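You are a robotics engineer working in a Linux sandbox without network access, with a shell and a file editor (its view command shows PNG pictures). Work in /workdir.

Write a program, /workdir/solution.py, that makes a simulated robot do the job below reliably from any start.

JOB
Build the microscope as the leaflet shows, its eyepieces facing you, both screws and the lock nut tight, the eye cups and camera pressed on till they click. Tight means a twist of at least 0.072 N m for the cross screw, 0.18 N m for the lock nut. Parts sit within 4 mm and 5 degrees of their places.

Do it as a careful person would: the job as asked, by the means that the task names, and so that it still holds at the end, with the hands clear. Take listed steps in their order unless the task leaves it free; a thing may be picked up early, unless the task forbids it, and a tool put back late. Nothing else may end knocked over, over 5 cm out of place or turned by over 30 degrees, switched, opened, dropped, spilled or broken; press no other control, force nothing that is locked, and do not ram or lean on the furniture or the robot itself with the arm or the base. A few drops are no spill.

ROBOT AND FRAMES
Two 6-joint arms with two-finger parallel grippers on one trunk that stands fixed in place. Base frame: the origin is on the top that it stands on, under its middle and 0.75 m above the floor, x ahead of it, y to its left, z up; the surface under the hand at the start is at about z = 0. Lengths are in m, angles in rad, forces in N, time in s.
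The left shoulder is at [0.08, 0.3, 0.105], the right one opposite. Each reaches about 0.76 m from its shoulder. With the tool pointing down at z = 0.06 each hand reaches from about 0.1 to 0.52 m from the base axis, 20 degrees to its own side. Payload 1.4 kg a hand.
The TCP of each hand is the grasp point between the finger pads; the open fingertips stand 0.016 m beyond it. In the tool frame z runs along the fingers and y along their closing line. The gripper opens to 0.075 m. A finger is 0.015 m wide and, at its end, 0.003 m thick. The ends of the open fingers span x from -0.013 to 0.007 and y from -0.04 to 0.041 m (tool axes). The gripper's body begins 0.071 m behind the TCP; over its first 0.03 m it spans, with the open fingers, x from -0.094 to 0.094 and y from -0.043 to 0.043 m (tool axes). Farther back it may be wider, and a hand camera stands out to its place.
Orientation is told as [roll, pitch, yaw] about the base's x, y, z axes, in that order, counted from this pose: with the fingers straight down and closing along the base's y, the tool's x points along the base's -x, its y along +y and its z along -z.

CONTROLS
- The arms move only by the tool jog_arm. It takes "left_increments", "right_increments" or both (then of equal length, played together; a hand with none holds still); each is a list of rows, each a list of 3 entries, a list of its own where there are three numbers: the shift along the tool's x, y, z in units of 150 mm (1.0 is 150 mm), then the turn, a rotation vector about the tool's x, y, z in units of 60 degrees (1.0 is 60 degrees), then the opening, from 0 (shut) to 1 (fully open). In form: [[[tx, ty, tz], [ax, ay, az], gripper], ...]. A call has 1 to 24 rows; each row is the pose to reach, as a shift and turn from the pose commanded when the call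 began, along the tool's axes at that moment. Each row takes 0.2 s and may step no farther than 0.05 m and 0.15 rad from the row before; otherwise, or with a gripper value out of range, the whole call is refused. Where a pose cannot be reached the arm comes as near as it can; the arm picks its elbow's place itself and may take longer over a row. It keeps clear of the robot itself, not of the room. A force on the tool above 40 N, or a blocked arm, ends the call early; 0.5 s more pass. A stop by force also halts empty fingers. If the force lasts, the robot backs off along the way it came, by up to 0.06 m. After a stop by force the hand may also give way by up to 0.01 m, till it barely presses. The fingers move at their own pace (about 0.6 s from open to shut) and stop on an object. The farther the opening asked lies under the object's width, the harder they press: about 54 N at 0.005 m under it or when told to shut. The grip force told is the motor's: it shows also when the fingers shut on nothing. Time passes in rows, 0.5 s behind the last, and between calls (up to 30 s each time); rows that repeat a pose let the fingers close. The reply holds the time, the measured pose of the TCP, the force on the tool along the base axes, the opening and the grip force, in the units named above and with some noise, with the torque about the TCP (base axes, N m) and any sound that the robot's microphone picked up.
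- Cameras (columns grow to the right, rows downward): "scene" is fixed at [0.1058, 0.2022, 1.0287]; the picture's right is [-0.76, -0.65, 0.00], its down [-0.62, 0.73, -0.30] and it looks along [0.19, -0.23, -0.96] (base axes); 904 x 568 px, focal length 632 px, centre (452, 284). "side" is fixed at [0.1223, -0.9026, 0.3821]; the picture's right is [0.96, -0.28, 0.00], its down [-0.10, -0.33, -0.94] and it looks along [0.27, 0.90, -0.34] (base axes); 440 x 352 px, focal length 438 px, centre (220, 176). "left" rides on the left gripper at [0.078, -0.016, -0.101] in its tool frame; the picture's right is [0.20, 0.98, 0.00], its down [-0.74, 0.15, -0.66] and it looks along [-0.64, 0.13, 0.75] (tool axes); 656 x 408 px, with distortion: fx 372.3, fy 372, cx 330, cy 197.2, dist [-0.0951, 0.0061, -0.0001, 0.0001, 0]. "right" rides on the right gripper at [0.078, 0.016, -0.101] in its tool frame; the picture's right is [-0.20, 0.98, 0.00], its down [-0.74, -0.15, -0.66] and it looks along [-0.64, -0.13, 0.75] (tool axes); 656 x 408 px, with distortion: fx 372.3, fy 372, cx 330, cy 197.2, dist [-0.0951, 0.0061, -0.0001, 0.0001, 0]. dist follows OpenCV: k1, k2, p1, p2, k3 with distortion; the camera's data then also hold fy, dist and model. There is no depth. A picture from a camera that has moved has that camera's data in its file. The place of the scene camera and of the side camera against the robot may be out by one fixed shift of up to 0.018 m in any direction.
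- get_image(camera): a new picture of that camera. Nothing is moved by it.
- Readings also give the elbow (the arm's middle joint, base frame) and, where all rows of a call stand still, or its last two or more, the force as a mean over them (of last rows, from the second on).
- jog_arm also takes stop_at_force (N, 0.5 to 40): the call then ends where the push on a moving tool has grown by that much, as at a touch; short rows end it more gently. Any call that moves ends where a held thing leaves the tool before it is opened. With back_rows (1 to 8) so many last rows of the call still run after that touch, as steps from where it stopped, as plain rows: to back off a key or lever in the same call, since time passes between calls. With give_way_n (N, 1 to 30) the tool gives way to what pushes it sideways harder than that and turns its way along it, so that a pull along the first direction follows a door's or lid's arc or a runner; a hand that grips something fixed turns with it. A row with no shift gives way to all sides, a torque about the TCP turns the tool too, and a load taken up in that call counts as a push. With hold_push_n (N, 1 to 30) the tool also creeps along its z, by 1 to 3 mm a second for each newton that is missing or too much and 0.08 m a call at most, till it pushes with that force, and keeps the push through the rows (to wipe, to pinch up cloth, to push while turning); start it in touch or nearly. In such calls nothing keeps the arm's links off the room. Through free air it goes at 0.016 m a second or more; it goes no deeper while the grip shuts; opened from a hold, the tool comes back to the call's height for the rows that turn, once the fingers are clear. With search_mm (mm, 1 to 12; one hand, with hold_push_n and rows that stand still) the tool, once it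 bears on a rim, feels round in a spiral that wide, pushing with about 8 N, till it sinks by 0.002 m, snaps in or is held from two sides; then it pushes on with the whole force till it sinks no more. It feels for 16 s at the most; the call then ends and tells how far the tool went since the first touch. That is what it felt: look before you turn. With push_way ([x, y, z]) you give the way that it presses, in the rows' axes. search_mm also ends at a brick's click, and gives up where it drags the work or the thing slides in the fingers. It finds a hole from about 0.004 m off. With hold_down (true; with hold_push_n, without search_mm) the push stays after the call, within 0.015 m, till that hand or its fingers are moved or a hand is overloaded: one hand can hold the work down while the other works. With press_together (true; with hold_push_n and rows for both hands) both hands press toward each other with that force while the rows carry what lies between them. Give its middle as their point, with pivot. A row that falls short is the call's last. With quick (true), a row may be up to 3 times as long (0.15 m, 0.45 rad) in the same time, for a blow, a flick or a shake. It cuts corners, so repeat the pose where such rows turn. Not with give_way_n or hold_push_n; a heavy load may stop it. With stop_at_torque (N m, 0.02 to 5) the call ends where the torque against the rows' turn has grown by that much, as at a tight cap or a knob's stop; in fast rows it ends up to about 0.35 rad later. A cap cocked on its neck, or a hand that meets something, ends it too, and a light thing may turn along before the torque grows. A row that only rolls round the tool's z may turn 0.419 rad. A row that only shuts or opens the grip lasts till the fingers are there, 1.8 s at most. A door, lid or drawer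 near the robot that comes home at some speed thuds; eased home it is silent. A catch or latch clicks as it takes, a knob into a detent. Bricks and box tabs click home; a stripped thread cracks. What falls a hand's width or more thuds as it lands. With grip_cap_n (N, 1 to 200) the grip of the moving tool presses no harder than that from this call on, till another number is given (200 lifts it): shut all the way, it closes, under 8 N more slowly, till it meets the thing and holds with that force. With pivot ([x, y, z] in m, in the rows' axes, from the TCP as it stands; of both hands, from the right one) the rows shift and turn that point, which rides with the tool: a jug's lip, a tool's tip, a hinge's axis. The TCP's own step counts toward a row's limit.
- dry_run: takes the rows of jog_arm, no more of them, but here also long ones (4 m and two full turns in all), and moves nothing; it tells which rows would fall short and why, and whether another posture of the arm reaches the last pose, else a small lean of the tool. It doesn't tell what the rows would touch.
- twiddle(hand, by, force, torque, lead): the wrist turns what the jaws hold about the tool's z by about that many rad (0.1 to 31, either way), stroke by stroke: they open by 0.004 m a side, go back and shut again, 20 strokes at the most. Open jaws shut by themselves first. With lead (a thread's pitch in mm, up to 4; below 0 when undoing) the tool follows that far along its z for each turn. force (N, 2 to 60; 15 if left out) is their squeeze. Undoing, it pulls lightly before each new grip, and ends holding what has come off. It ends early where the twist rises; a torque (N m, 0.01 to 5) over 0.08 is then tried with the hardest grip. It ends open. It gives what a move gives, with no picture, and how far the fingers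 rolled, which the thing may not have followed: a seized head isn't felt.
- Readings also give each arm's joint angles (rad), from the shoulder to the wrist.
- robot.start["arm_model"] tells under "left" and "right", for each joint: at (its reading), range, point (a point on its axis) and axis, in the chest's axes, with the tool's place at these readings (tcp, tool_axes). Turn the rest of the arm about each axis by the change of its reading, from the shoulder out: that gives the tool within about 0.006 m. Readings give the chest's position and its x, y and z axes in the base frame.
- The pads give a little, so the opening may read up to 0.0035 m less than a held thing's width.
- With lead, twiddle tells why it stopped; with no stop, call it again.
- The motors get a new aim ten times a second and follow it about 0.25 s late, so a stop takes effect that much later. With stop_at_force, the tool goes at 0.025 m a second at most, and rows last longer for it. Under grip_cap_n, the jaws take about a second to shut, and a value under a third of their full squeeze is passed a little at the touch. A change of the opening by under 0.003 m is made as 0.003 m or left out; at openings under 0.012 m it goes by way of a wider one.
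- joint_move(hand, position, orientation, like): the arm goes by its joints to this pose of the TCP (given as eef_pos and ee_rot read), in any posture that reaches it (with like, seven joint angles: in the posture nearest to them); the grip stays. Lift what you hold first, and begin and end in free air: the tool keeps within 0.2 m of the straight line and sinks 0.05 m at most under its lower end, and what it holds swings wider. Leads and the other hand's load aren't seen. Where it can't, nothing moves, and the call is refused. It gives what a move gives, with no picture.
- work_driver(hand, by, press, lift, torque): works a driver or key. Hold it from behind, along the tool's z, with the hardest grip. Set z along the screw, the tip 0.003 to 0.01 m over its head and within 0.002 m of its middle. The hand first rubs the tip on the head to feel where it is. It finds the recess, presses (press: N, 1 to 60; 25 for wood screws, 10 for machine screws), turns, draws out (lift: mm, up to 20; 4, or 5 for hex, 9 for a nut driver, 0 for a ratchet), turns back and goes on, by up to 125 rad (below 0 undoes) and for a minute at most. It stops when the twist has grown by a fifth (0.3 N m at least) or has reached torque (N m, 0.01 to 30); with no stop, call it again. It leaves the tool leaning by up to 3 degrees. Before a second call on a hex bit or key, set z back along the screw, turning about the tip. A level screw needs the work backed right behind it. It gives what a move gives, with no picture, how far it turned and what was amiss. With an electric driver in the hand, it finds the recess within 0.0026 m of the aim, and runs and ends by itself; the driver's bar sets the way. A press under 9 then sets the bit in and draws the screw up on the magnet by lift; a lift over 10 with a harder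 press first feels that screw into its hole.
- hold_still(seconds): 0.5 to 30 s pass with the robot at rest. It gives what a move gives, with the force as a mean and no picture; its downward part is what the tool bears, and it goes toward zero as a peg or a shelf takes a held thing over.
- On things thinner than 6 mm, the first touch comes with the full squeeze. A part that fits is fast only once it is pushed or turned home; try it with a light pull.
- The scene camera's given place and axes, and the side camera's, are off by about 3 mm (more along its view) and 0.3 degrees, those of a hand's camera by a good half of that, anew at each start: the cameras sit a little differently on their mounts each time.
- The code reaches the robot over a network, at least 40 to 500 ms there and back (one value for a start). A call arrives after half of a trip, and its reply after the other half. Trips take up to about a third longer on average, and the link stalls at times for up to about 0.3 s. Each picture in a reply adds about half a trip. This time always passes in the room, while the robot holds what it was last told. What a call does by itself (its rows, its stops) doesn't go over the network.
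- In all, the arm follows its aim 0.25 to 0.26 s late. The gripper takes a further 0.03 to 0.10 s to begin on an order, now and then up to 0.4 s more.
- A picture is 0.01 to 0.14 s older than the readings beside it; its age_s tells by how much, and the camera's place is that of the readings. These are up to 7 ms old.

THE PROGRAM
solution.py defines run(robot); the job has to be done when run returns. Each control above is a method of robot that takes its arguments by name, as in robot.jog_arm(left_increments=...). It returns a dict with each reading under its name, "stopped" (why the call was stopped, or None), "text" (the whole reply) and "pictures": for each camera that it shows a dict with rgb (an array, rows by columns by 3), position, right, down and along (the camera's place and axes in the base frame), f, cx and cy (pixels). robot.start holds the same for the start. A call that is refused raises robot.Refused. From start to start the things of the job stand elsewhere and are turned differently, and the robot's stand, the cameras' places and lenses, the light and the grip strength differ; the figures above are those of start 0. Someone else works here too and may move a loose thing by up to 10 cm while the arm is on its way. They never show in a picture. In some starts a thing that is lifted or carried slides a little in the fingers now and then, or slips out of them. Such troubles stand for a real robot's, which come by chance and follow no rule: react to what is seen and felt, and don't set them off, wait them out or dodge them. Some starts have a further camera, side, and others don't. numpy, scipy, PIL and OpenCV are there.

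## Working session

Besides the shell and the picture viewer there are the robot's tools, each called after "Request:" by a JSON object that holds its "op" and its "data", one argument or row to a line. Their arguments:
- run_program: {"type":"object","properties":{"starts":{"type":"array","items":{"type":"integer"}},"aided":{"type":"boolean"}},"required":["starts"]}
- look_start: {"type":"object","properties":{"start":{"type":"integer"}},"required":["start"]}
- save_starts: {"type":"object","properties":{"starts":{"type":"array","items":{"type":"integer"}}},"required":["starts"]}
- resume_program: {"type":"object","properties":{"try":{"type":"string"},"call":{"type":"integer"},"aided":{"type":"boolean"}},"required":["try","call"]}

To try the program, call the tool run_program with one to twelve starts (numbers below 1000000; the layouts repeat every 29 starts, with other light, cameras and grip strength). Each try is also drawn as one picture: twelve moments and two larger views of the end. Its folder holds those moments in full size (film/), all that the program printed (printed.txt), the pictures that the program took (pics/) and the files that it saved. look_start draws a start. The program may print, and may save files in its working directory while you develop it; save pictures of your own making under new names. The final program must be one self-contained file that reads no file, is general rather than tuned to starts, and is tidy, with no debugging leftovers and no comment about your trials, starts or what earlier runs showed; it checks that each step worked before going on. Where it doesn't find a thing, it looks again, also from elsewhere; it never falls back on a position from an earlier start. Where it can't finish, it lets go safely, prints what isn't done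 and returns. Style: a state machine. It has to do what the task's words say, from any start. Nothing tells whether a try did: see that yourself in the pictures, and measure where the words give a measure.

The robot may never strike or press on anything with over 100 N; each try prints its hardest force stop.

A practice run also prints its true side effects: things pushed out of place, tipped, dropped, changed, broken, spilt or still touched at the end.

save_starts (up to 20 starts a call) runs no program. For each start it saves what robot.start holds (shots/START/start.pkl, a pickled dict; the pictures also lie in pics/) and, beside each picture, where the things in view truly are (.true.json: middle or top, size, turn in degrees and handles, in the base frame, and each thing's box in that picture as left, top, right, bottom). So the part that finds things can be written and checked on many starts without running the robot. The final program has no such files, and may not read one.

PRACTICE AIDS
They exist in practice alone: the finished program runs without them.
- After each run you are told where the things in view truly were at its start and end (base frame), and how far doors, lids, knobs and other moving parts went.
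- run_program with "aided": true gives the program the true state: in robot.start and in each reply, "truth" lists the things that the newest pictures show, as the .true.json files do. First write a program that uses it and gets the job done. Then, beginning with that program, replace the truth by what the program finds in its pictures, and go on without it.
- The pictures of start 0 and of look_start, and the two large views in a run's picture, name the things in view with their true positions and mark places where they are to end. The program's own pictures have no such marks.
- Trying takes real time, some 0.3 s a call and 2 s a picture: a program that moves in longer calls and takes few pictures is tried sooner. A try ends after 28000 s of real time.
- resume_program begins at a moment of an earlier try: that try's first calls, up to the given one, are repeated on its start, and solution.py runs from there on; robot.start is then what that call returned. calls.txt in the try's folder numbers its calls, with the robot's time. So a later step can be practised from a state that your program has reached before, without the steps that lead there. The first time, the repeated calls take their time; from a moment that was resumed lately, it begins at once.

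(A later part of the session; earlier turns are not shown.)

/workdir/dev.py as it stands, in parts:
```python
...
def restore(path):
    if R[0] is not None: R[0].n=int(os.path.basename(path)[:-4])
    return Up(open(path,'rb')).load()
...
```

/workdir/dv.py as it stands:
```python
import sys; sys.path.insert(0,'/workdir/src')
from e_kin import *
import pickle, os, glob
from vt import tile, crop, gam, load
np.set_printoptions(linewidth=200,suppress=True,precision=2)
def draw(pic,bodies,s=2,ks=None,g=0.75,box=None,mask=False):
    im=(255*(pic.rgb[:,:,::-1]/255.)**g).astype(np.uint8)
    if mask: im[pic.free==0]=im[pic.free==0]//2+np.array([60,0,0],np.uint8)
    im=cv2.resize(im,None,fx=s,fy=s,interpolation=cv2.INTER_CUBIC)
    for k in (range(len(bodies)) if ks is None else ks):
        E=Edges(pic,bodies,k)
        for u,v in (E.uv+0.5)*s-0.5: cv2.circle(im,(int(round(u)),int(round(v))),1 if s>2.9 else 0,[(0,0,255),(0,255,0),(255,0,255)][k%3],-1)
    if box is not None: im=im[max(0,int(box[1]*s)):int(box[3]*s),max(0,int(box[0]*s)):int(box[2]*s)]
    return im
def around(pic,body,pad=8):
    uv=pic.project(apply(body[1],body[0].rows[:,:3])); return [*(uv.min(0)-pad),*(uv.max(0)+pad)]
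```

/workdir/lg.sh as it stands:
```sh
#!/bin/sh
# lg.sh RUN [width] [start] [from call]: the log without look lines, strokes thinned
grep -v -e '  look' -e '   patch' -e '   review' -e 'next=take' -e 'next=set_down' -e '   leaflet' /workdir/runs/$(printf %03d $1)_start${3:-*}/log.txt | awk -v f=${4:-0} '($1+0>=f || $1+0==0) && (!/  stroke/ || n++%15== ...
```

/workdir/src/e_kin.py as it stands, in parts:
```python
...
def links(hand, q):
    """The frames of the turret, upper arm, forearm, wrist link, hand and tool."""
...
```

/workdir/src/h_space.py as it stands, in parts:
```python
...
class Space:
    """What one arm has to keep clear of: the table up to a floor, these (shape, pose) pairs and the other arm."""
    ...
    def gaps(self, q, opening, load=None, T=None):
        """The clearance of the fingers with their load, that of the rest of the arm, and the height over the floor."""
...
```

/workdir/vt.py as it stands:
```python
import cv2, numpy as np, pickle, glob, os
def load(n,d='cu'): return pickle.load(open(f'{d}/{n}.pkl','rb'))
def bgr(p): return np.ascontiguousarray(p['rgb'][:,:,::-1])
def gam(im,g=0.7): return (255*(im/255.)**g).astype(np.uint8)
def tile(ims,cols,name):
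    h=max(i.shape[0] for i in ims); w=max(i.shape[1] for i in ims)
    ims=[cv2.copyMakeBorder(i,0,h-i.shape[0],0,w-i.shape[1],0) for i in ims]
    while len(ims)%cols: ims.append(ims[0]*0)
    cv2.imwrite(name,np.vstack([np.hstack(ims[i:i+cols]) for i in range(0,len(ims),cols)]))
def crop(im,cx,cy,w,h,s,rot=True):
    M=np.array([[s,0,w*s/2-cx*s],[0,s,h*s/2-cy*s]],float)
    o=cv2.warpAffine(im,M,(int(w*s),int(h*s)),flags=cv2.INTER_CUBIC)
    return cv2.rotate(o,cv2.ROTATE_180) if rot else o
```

```bash
cd /workdir; ./lg.sh 51 170 | grep -v -e nudged -e '   T' -e 'next=fit' -e next=check -e next=accept -e ' probe' | tail -90
```

```text
1119 hover [0.1 -1.0 22.3|0.2 -0.0 -0.1] [0.3 0.4 0.4|0.3 0.3 0.5] [0.4 0.6 0.5]
1121 seen [0.3 -0.5 -7.7|-0.1 0.1 -0.2] [-0.9 -0.9 -0.4]
1123 home [0.3 -0.3 -0.4|0.7 -0.1 0.3] [-1.8 -1.1 4.8]
1127 result 0.7808 86.5 [0.0 -0.2 -0.5|-0.6 0.1 0.0] [0.5 0.5 0.6|0.7 0.8 0.1]
1127 == right eyepiece next=plan t=2221
1127 errand right eyepiece eyepiece True r c0.5 l10 w28 h45^ z40 r c1.1 l10 w28 h-17 z40 b0.5 [0.307 -0.407]
1139 grip eyepiece 0.0266 [0.2 0.3 0.3|-0.0 0.3 0.4]
1152 hover [0.0 0.1 22.8|-0.1 0.0 -0.2] [0.5 0.3 0.5|0.3 0.3 0.5] [0 0.3 0.7]
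1154 seen [0.2 -0.1 -5.1|0.2 -1.9 -1.2] [-1.7 -1.3 1.4]
1156 home [0.4 -0.1 0.1|0.3 -1.6 -0.9] [-1 0.7 3.6]
1160 result 0.7562 94.42 [-0.3 0.4 -0.2|0.3 -0.4 -0.0] [0.5 0.5 0.5|0.7 0.7 0.1]
1160 == left eye cup next=plan t=2265
1160 errand left eye cup eye cup True r c0.5 l0 w34 h-125 z19 r c1.2 l0 w34 h0 z19 b0.6 [0.284 -0.347]
1170 grip eye cup 0.03 [-0.3 -0.1 -0.3|-0.0 -0.4 -0.4]
1178 hover [-0.0 -0.1 11.4|0.1 0.3 -0.1] [0.4 0.3 0.4|0.4 0.4 0.5] [-1 -1.7 -0.1]
1180 seen [-0.7 -0.1 -6.2|0.2 -0.2 -0.1] [0.3 0 0.8]
1182 home [-0.7 0.1 1.2|0.1 0.4 0.3] [-1.1 1.2 4.6]
1191    held up [-0.591 -0.244 -0.867]
1195 pressed 6 [0.4 -0.0 1.7|-0.1 0.4 0.2] [-4.9 0.7 6.1]
1196    ! heard: snap
1197 pressed 9 [0.3 -0.2 1.2|-0.2 0.1 0.2] [-6 1.9 7.2]
1200 result 0.7724 187.2 [-0.2 0.3 0.3|-0.4 -0.2 -0.0] [0.3 0.4 0.5|0.8 0.8 0.1]
1200 == right eye cup next=plan t=2320
1200 errand right eye cup eye cup True r c0.7 l10 w34 h90^ z19 r c1.1 l10 w34 h-15 z19 b0.5 [0.283 -0.408]
1210    ! stopped in row 1 (right hand): the held thing left the tool
1210 grip eye cup 0.0302 [0.5 0.1 0.7|0.3 0.3 -0.1]
1219 hover [-0.2 -0.2 10.7|-0.1 0.1 -0.1] [0.4 0.3 0.4|0.4 0.4 0.5] [-0.3 -2.7 3.7]
1221 seen [-0.8 0.1 -6.0|-0.1 -0.0 0.1] [-0.9 -2.3 1.6]
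1223 home [-0.4 0.0 1.8|0.5 -1.2 -0.6] [-1.4 -1.1 5]
1230 pressed 6 [0.5 0.9 1.9|1.0 -1.2 -0.6] [-4.7 -1.4 6.4]
1232 pressed 9 [0.1 0.7 1.4|1.6 -1.0 -0.6] [-6.7 -0.4 7.7]
1234 pressed 12 [-0.0 0.4 1.2|2.2 -1.1 -0.6] [-8.5 -4.1 9.7]
1236 pressed 16 [0.3 0.3 1.1|2.9 -1.3 -0.6] [-9.1 -6.7 13.2]
1238 pressed 22 [-0.3 -0.5 1.1|4.0 -2.0 -0.7] [-15.8 -7.3 20]
1239    ! stopped in row 3 (right hand): the force on the tool passed its limit at 40 N (the readings are from after the stop)
1240 pressed 30 [-0.5 -0.2 1.1|3.7 -1.9 -0.7] [-3.5 0.6 4.8]
1243 result 0.7312 173.8 [-0.1 0.1 1.0|0.0 -0.5 -0.0] [0.5 0.4 0.6|1.0 1.1 0.1]
1243 TROUBLE the right eye cup is not home
1243 == right eye cup next=recover t=2383
1243 == right eye cup next=plan t=2383
1243 == right eye cup next=straighten t=2383
1243 straighten binocular head [0.1 0.1 -0.5|0.5 -0.1 30.7] r c0.8 l39 w56 h28 z31
1245 TROUBLE the binocular head is not in its place
1245 == right eye cup next=recover t=2386
1245 == right eye cup next=plan t=2386
1245 == right eye cup next=straighten t=2386
1245 straighten binocular head [0.1 0.0 -0.4|0.3 0.1 30.9] r c0.8 l39 w56 h29 z31
1258 grip binocular head 0.0557 [-0.6 0.2 -0.2|0.1 -0.0 -0.3]
1261 straightened [-0.7 -1.2 -0.5|0.1 -0.1 -0.4] [1.7 -2.4 0.9]
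1266 result 0.5217 175.2 [0.1 0.1 -0.0|0.5 0.1 -0.6] [0.9 1.1 1.1|0.3 0.3 0.3]
1266 == right eye cup next=plan t=2414
1266 errand right eye cup eye cup True r c0.5 l20 w34 h4 z18 r c1.5 l20 w34 h-30 z18 b0.9 [0.283 -0.407]
1269 TROUBLE the eye cup is not in its place
1269 == right eye cup next=recover t=2423
1326    ! left hand out of reach, approached as far as the arm can: row 18 (row 18: the arm would meet the robot's body; short by 0.02 m and 0.07 rad)
1326 TROUBLE the left arm was stopped on its way
1326 == right eye cup next=recover t=2578
1326 == right eye cup next=plan t=2578
1327    ! left hand out of reach, approached as far as the arm can: row 8 (row 8: the arm can't take that pose from this posture; short by 0.018 m and 0.052 rad)
1327 TROUBLE the left arm was stopped on its way
1327 == right eye cup next=recover t=2581
1327 == right eye cup next=plan t=2581
1378    ! left hand out of reach, approached as far as the arm can: row 3 (row 3: the arm would meet the robot's body; short by 0.012 m and 0.017 rad)
1378 TROUBLE the left arm was stopped on its way
1378 == right eye cup next=recover t=2724
1378 == right eye cup next=plan t=2724
1418    ! left hand out of reach, approached as far as the arm can: row 16 (row 16: the arm would meet the robot's body; short by 0.004 m and 0.017 rad)
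1418 TROUBLE the left arm was stopped on its way
1418 == right eye cup next=recover t=2824
1418 == right eye cup next=plan t=2824
1471    ! left hand out of reach, approached as far as the arm can: row 3 (row 3: the arm would meet the robot's body; short by 0.014 m and 0.035 rad)
1471 TROUBLE the left arm was stopped on its way
1471 == right eye cup next=recover t=2970
1471 == right eye cup next=plan t=2970
1524    ! left hand out of reach, approached as far as the arm can: row 3 (row 3: the arm would meet the robot's body; short by 0.016 m and 0.035 rad)
1524 TROUBLE the left arm was stopped on its way
1524 == right eye cup next=recover t=3116
1524 == right eye cup next=plan t=3116
1582    ! left hand out of reach, approached as far as the arm can: row 6 (row 6: the arm would meet the robot's body; short by 0.004 m and 0.017 rad)
1582 TROUBLE the left arm was stopped on its way
1582 == right eye cup next=recover t=3274
1582 == right eye cup next=plan t=3274
1644    ! left hand out of reach, approached as far as the arm can: row 18 (row 18: the arm would meet the robot's body; short by 0.018 m and 0.052 rad)
1644 TROUBLE the left arm was stopped on its way
1644 == right eye cup next=recover t=3443
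1644 == right eye cup next=plan t=3443
1698    ! left hand out of reach, approached as far as the arm can: row 8 (row 8: the arm would meet the robot's body; short by 0.005 m and 0.035 rad)
1698 TROUBLE the left arm was stopped on its way
1698 == right eye cup next=give_up t=3594
1701 == right eye cup next=None t=3605
```

```bash
cd /workdir; ./lg.sh 51 150 1 | awk '$1<1095' | grep -v -e nudged -e 'next=' -e ' probe' | tail -22;  ./lg.sh 51 150 1 1222 | awk '$1<1270' | grep '   T' | cut -c1-120; python3 ov.py 51 1197 1200 1223 1230 1234 1238 1243 1269 -r -s 0.53
```

```text
1061 hover [0.0 0.5 14.1|0.3 -0.2 0.2] [0.3 0.3 0.3|0.2 0.2 0.2] [-1.8 -0.1 -7]
1063    T ['binocular head [0.322, -0.375, 0.24] -92.0 1']
1063 seen [-0.8 0.4 -1.0|0.7 -0.3 0.3] [-4.1 1.7 2.1]
1064    T ['binocular head [0.322, -0.375, 0.24] -92.0 1']
1064 seen [-0.9 0.4 -0.8|0.7 -0.2 0.4] [-4.1 1.7 2.1]
1066    T ['binocular head [0.322, -0.376, 0.244] -92.0 1']
1068    T ['binocular head [0.322, -0.377, 0.246] -92.0 1']
1071    held up [0.242 0.451 0.951]
1072 hover [-0.2 -0.7 12.7|0.2 -0.0 -0.0] [0.4 0.3 0.3|0.2 0.2 0.2] [-0.9 -1.2 -6.9]
1074    T ['binocular head [0.32, -0.375, 0.234] -92.0 0']
1074 seen [-0.7 -1.0 -6.7|0.2 0.0 0.1] [0.2 0.9 -3.4]
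1076    T ['binocular head [0.321, -0.375, 0.231] -92.0 0']
1076 home [-0.7 -0.2 0.4|0.4 0.1 0.2] [-0.5 -1.4 1.7]
1081    T ['binocular head [0.321, -0.374, 0.231] -97.0 0']
1081 result 0.7132 272.9 [-0.8 -0.8 0.4|-0.1 0.3 -4.7] [0.3 0.3 0.4|0.2 0.2 0.2]
1081 straighten binocular head [-0.2 -0.3 -0.0|-0.1 0.1 -4.7] r c0.4 l45 w56 h-7 z31
1083    T ['binocular head [0.321, -0.374, 0.231] -97.0 0']
1086    T ['binocular head [0.321, -0.374, 0.231] -97.0 0']
1088    T ['binocular head [0.321, -0.374, 0.231] -97.0 0']
1091 grip binocular head 0.0557 [-0.1 -0.3 -0.1|0.2 -0.3 -0.1]
1093    T ['binocular head [0.321, -0.375, 0.231] -93.0 0']
1093 straightened [-1.0 0.0 -0.6|0.9 0.3 -0.0] [1.5 -2 5.1]
1223    T ['binocular head [0.321, -0.376, 0.231] -90.0 0']
1230    T ['binocular head [0.321, -0.377, 0.231] -84.0 0']
1232    T ['binocular head [0.322, -0.378, 0.231] -77.0 0']
1234    T ['binocular head [0.322, -0.379, 0.231] -71.0 0']
1236    T ['binocular head [0.322, -0.38, 0.231] -63.0 0']
1238    T ['binocular head [0.323, -0.38, 0.231] -60.0 0']
1240    T ['binocular head [0.323, -0.381, 0.231] -61.0 0']
1243    T ['binocular head [0.323, -0.38, 0.231] -61.0 0']
1245    T ['binocular head [0.323, -0.38, 0.231] -61.0 0']
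1247    T ['binocular head [0.323, -0.38, 0.231] -61.0 0']
1249    T ['binocular head [0.323, -0.38, 0.231] -61.0 0']
1252    T ['binocular head [0.323, -0.38, 0.231] -61.0 0']
1261    T ['binocular head [0.32, -0.375, 0.231] -92.0 0']
1266    T ['binocular head [0.321, -0.375, 0.231] -93.0 0']
1269    T ['binocular head [0.321, -0.375, 0.231] -93.0 0']
1197 head:234/0.63 cup:139/0.63 eyepi:88/0.82 eyepi:44/0.59
1200 head:207/0.57 cup:187/0.77 eyepi:96/0.88 eyepi:42/0.77
1223 base:130/0.87 lamp:282/0.79 barre:165/0.87 head:125/0.60 arm:117/0.71 cup:119/0.72 cup:87/0.65 eyepi:32/0.40 space:27/0.68 eyepi:20/0.49 disc:19/0.81 colum:18/0.64 nut:13/0.74 clip:6/0.88
1230 base:161/0.83 lamp:269/0.80 barre:154/0.86 head:138/0.35 arm:120/0.71 cup:118/0.70 cup:32/0.79 disc:32/0.61 clip:34/0.72 eyepi:24/0.27 space:26/0.71 colum:19/0.60 nut:8/0.65
1234 base:206/0.83 lamp:272/0.79 barre:154/0.84 head:112/0.34 arm:106/0.73 cup:100/0.75 clip:48/0.62 disc:32/0.62 space:27/0.74 eyepi:32/0.27 colum:19/0.67 cup:11/0.99
1238 base:221/0.86 lamp:275/0.80 barre:153/0.85 head:126/0.51 arm:98/0.72 cup:102/0.75 clip:46/0.55 disc:32/0.61 eyepi:32/0.37 space:26/0.74 colum:18/0.64 clip:6/0.81
1243 base:231/0.84 lamp:245/0.83 cup:174/0.73 barre:137/0.85 head:134/0.60 arm:87/0.74 clip:42/0.54 disc:32/0.69 eyepi:30/0.32 cup:17/0.51 space:21/0.74 colum:17/0.65 nut:8/0.98
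1269 base:138/0.84 cup:186/0.67 head:183/0.48 cup:160/0.17 lamp:114/0.77 arm:93/0.55 block:85/0.81 eyepi:86/0.41 barre:64/0.36 eyepi:45/0.50 nut:23/0.82 clip:21/0.57 tube:12/0.61 colum:9/0.76
```

View /workdir/v/a.png

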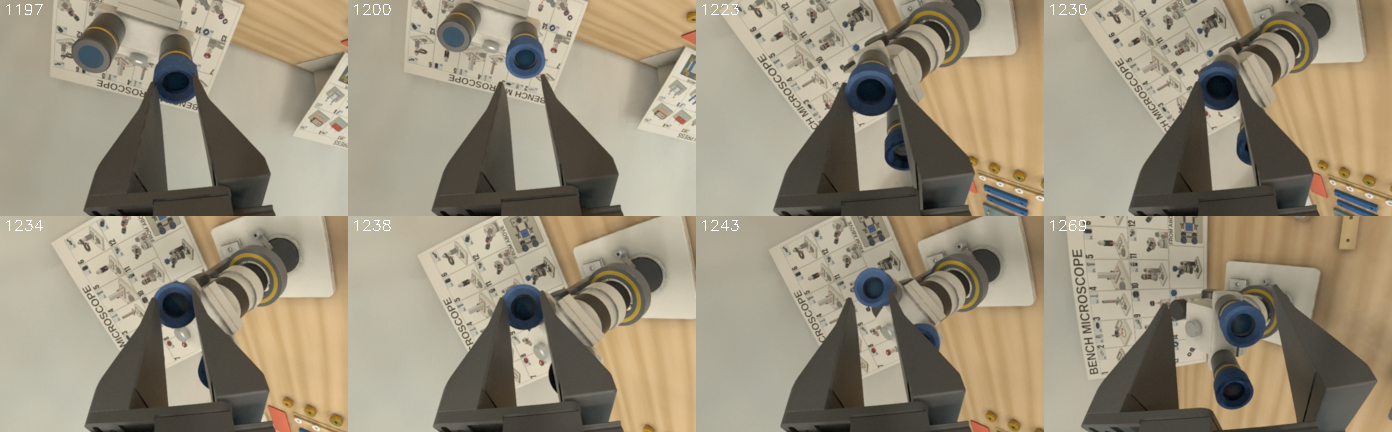

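```bash
cd /workdir; python3 ov.py 51 1182 1195 1197 1200 1223 1230 1238 1243 -r -s 2.1 -c 250,70,165,165; ./lg.sh 51 200 1 1200 | awk '$1<1232' | grep -v '   T'
```

```text
1182 head:240/0.62 cup:132/0.55 eyepi:85/0.86 eyepi:46/0.63
1195 head:235/0.59 cup:140/0.65 eyepi:87/0.82 eyepi:43/0.65
1197 head:234/0.63 cup:139/0.63 eyepi:88/0.82 eyepi:44/0.59
1200 head:207/0.57 cup:187/0.77 eyepi:96/0.88 eyepi:42/0.77
1223 base:130/0.87 lamp:282/0.79 barre:165/0.87 head:125/0.60 arm:117/0.71 cup:119/0.72 cup:87/0.65 eyepi:32/0.40 space:27/0.68 eyepi:20/0.49 disc:19/0.81 colum:18/0.64 nut:13/0.74 clip:6/0.88
1230 base:161/0.83 lamp:269/0.80 barre:154/0.86 head:138/0.35 arm:120/0.71 cup:118/0.70 cup:32/0.79 disc:32/0.61 clip:34/0.72 eyepi:24/0.27 space:26/0.71 colum:19/0.60 nut:8/0.65
1238 base:221/0.86 lamp:275/0.80 barre:153/0.85 head:126/0.51 arm:98/0.72 cup:102/0.75 clip:46/0.55 disc:32/0.61 eyepi:32/0.37 space:26/0.74 colum:18/0.64 clip:6/0.81
1243 base:231/0.84 lamp:245/0.83 cup:174/0.73 barre:137/0.85 head:134/0.60 arm:87/0.74 clip:42/0.54 disc:32/0.69 eyepi:30/0.32 cup:17/0.51 space:21/0.74 colum:17/0.65 nut:8/0.98
1200 result 0.7724 187.2 [-0.2 0.3 0.3|-0.4 -0.2 -0.0] [0.3 0.4 0.5|0.8 0.8 0.1]
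1200 == left eye cup next=accept t=2320
1200 == right eye cup next=plan t=2320
1200 errand right eye cup eye cup True r c0.7 l10 w34 h90^ z19 r c1.1 l10 w34 h-15 z19 b0.5 [0.283 -0.408]
1206   nudged base 0.6841 0.8962 [-0.0 1.3 -0.0|-0.0 -0.0 0.1]
1210    ! stopped in row 1 (right hand): the held thing left the tool
1210 grip eye cup 0.0302 [0.5 0.1 0.7|0.3 0.3 -0.1]
1211 == right eye cup next=fit t=2338
1219 hover [-0.2 -0.2 10.7|-0.1 0.1 -0.1] [0.4 0.3 0.4|0.4 0.4 0.5] [-0.3 -2.7 3.7]
1220 probe [-0.8 0.2 -6.4|-0.1 0.2 0.0] [-0.9 -2.3 1.6]
1221 seen [-0.8 0.1 -6.0|-0.1 -0.0 0.1] [-0.9 -2.3 1.6]
1223 home [-0.4 0.0 1.8|0.5 -1.2 -0.6] [-1.4 -1.1 5]
1230 pressed 6 [0.5 0.9 1.9|1.0 -1.2 -0.6] [-4.7 -1.4 6.4]
```

View /workdir/v/a.png

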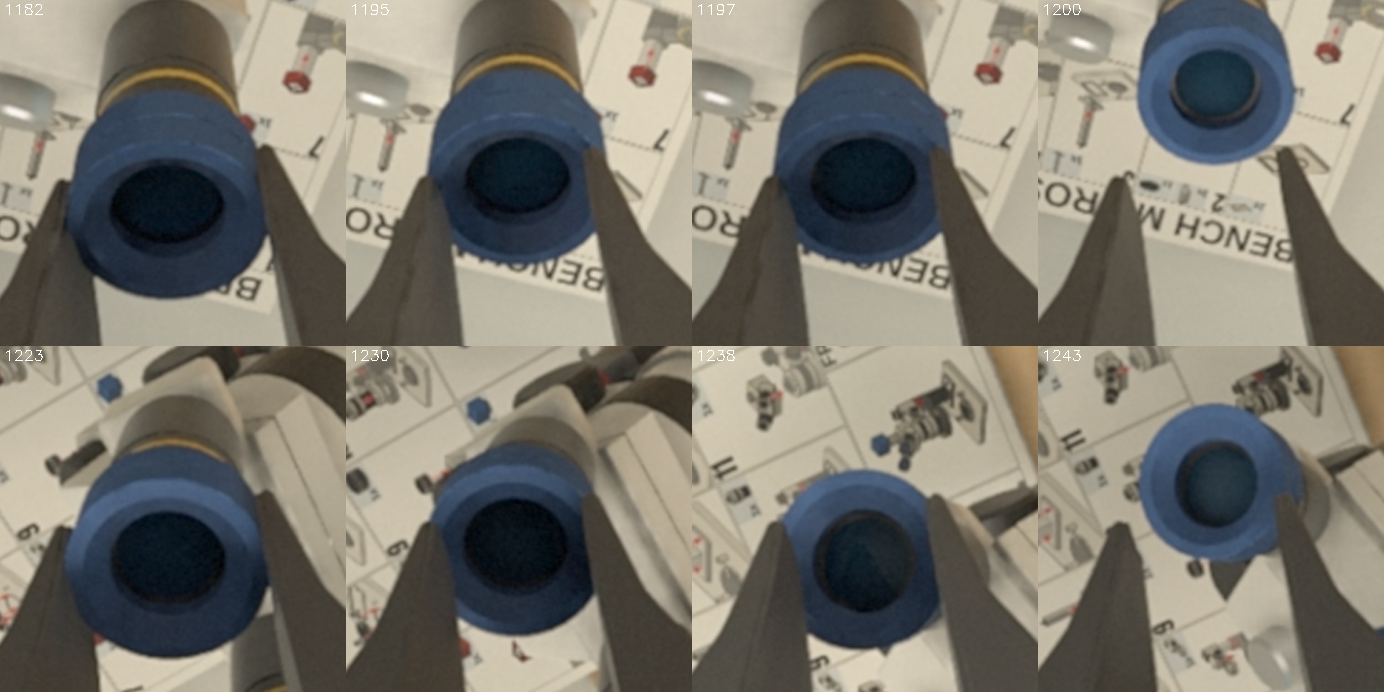

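```bash
cd /workdir; ls runs/051_start1; grep -n -E '^ *(119[4-7]|122[0-9]|123[0-9]) ' runs/051_start1/calls.txt | cut -c1-220 | head -30; grep -h heard runs/*/log.txt | sed 's/^[0-9]* *//' | sort | uniq -c
```

```text
calls.txt
ck
film
film.png
log.txt
o
pics
printed.txt
solution.py
1194:1194 2313.6 s jog_arm
1195:1195 2313.8 s get_image
1196:1196 2316.4 s jog_arm
1197:1197 2316.6 s get_image
1220:1220 2355.2 s jog_arm
1221:1221 2355.3 s get_image
1222:1222 2356.9 s jog_arm
1223:1223 2357.0 s get_image
1224:1224 2358.5 s jog_arm
1225:1225 2360.4 s jog_arm
1226:1226 2361.7 s jog_arm
1227:1227 2362.5 s jog_arm
1228:1228 2363.8 s jog_arm
1229:1229 2366.1 s jog_arm
1230:1230 2366.2 s get_image
1231:1231 2369.0 s jog_arm
1232:1232 2369.2 s get_image
1233:1233 2371.9 s jog_arm
1234:1234 2372.1 s get_image
1235:1235 2374.8 s jog_arm
1236:1236 2374.9 s get_image
1237:1237 2377.6 s jog_arm
1238:1238 2377.8 s get_image
1239:1239 2379.5 s jog_arm
      2 ! heard: snap
      1 ! heard: thud, thud
```

```bash
cd /workdir; python3 - <<'EOF'
from dev import *
np.set_printoptions(precision=2,suppress=True)
for n in (1326,1327,1378,1418,1471,1524):
    J=restore(f'runs/051_start1/ck/{n}.pkl'); w=J.world; t=w.tools['left']; r=w.tools['right']
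    fr=links('left',t.q)
    print(n,'q',t.q,'goal',w.refused[-1][1],'tcp',fr[5][:3,3],'z',fr[5][:3,2],'wrist',fr[3][:3,3],'elbow',fr[2][:3,3],'rq',r.q)
    sp=Space(w,'left',[]); print('   gaps',np.array(sp.gaps(t.q,FULL)))
EOF
sed -n '/^JOINT_LOW/,/^def /p;/^def arm_balls/,$p' src/e_kin.py | head -70
```

```text
JOINT_LOW = np.array([-2.3, -1.0, 0.45, -1.5359, -1.5359, -2.0595])
JOINT_HIGH = np.array([2.3, 2.0595, 2.75, 1.5359, 1.5359, 2.0595])
MOUNT = {"right": nudge([0.0777, 0.0161, -0.101, -0.5147, -0.633, 1.690])}
MOUNT["left"] = np.diag([1, -1, 1, 1]) @ MOUNT["right"] @ np.diag([-1, 1, 1, 1])


def links(hand, q):
def arm_balls(frames):
    """Rows of x, y, z and radius that cover the upper arm, the forearm and the wrist."""
    _, upper, fore, wrist, palm, _ = frames
    places = np.array([T[:3, 3] for T in (upper, fore, wrist, palm)])
    return np.c_[np.vstack([ARM_SHARES @ places, apply(palm, (-0.065, 0, 0))]), ARM_RADII]


FINGER = finger_points()
PALM = {hand: palm_balls(hand) for hand in HANDS}
ARM_SHARES = np.array([np.roll((1 - s, s, 0, 0), k) for k, n in enumerate((5, 6, 2)) for s in np.arange(1, n + 1) / n])
ARM_RADII = np.array([0.055] * 11 + [0.045] * 3)Traceback (most recent call last):
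  File "<stdin>", line 6, in <module>
IndexError: list index out of range
```

```bash
cd /workdir; python3 - <<'EOF'
from dev import *
np.set_printoptions(precision=2,suppress=True)
for n in (1326,1327,1378,1418,1471,1524,1644,1698):
    J=restore(f'runs/051_start1/ck/{n}.pkl'); w=J.world; t=w.tools['left']; r=w.tools['right']
    fr=links('left',t.q)
    print(n,'q',t.q,'tcp',fr[5][:3,3],'z',fr[5][:3,2],'x',fr[5][:3,0],'wrist',fr[3][:3,3],'elbow',fr[2][:3,3])
    sp=Space(w,'left',[]); print('   gaps',np.array(sp.gaps(t.q,FULL)))
EOF
sed -n '/^def links/,/^def forward/p;/^def inverse/,/^def joint_room/p' src/e_kin.py | head -70; grep -h -o "row [0-9]*: the arm[^;]*" runs/0[2-4]*/log.txt | sed 's/row [0-9]*: //' | sort | uniq -c
```

```text
1326 q [-2.21 -0.12  1.04  1.34  0.13 -0.05] tcp [-0.1   0.05  0.38] z [-0.35 -0.69 -0.63] x [ 0.34  0.54 -0.77] wrist [-0.03  0.18  0.56] elbow [0.07 0.31 0.37]
   gaps [0.03 0.03 0.36]
1327 q [-2.07 -0.49  0.85  1.21  0.03  0.02] tcp [-0.02  0.15  0.54] z [-0.46 -0.89 -0.  ] x [ 0.02 -0.01 -1.  ] wrist [0.09 0.36 0.59] elbow [0.11 0.39 0.34]
   gaps [0.03 0.03 0.45]
1378 q [-2.    0.03  0.56  0.08 -0.33  0.13] tcp [-0.11  0.05  0.76] z [-0.54 -0.4   0.74] x [-0.22 -0.78 -0.58] wrist [0.01 0.2  0.61] elbow [0.05 0.27 0.37]
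   gaps [0.02 0.03 0.61]
1418 q [-2.22 -0.01  0.79 -0.56  0.21  0.6 ] tcp [-0.03  0.08  0.8 ] z [ 0.04 -0.29  0.95] x [-0.04 -0.96 -0.29] wrist [-0.03  0.18  0.59] elbow [0.05 0.29 0.37]
   gaps [0.03 0.03 0.63]
1471 q [-1.99  0.04  0.54  0.1  -0.33  0.11] tcp [-0.11  0.05  0.76] z [-0.54 -0.41  0.74] x [-0.23 -0.77 -0.59] wrist [0.01 0.2  0.61] elbow [0.05 0.27 0.37]
   gaps [0.02 0.03 0.61]
1524 q [-1.99  0.03  0.56  0.08 -0.33  0.1 ] tcp [-0.11  0.05  0.76] z [-0.54 -0.41  0.74] x [-0.24 -0.77 -0.59] wrist [0.01 0.19 0.61] elbow [0.05 0.27 0.37]
   gaps [0.02 0.03 0.61]
1644 q [-2.22 -0.11  1.04  1.36  0.15 -0.06] tcp [-0.1   0.05  0.37] z [-0.33 -0.68 -0.65] x [ 0.34  0.56 -0.76] wrist [-0.03  0.18  0.56] elbow [0.07 0.31 0.37]
   gaps [0.03 0.03 0.35]
1698 q [-2.21 -0.36  1.29  0.57 -0.22  0.79] tcp [-0.14  0.04  0.53] z [-0.76 -0.65  0.06] x [ 0.44 -0.58 -0.69] wrist [0.01 0.23 0.55] elbow [0.1  0.36 0.35]
   gaps [0.03 0.03 0.43]
def links(hand, q):
    """The frames of the turret, upper arm, forearm, wrist link, hand and tool."""
    turret = pose(ROOT[hand]) @ rz(q[0])
    upper = turret @ shift(SHOULDER_OFFSET, 0, 0) @ ry(q[1])
    fore = upper @ shift(0, 0, UPPER_ARM) @ ry(q[2] - ELBOW_BEND)
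    wrist = fore @ shift(0, 0, FOREARM) @ ry(q[3] + ELBOW_BEND)
    palm = wrist @ shift(0, 0, WRIST) @ rx(-q[4])
    return turret, upper, fore, wrist, palm, palm @ rz(q[5]) @ shift(HAND_OFFSET, 0, HAND)


def forward(hand, q):
def inverse(hand, T):
    """The joint angles for a tool pose, or None where it is too far."""
    x, y, z = wrist_place(hand, T)
    azimuth = math.atan2(y, x)
    local = rz(-azimuth) @ T
    yaw = math.asin(max(-1.0, min(1.0, local[1, 2])))
    pitch = wrap(math.atan2(local[0, 2], local[2, 2]) - 2.5) + 2.5
    r, h = math.hypot(x, y) - SHOULDER_OFFSET - WRIST * math.sin(pitch), z - WRIST * math.cos(pitch)
    cosine = (r * r + h * h - UPPER_ARM ** 2 - FOREARM ** 2) / (2 * UPPER_ARM * FOREARM)
    if abs(cosine) > 1:
        return None
    bend = math.acos(cosine)
    shoulder = math.atan2(r, h) - math.atan2(FOREARM * math.sin(bend), UPPER_ARM + FOREARM * cosine)
    rolled = rx(yaw) @ ry(-pitch) @ local
    elbow = bend + ELBOW_BEND
    return np.array([azimuth, shoulder, elbow, pitch - shoulder - elbow, yaw, math.atan2(rolled[1, 0], rolled[0, 0])])


def joint_room(q):
      2 the arm would meet the robot's body
```

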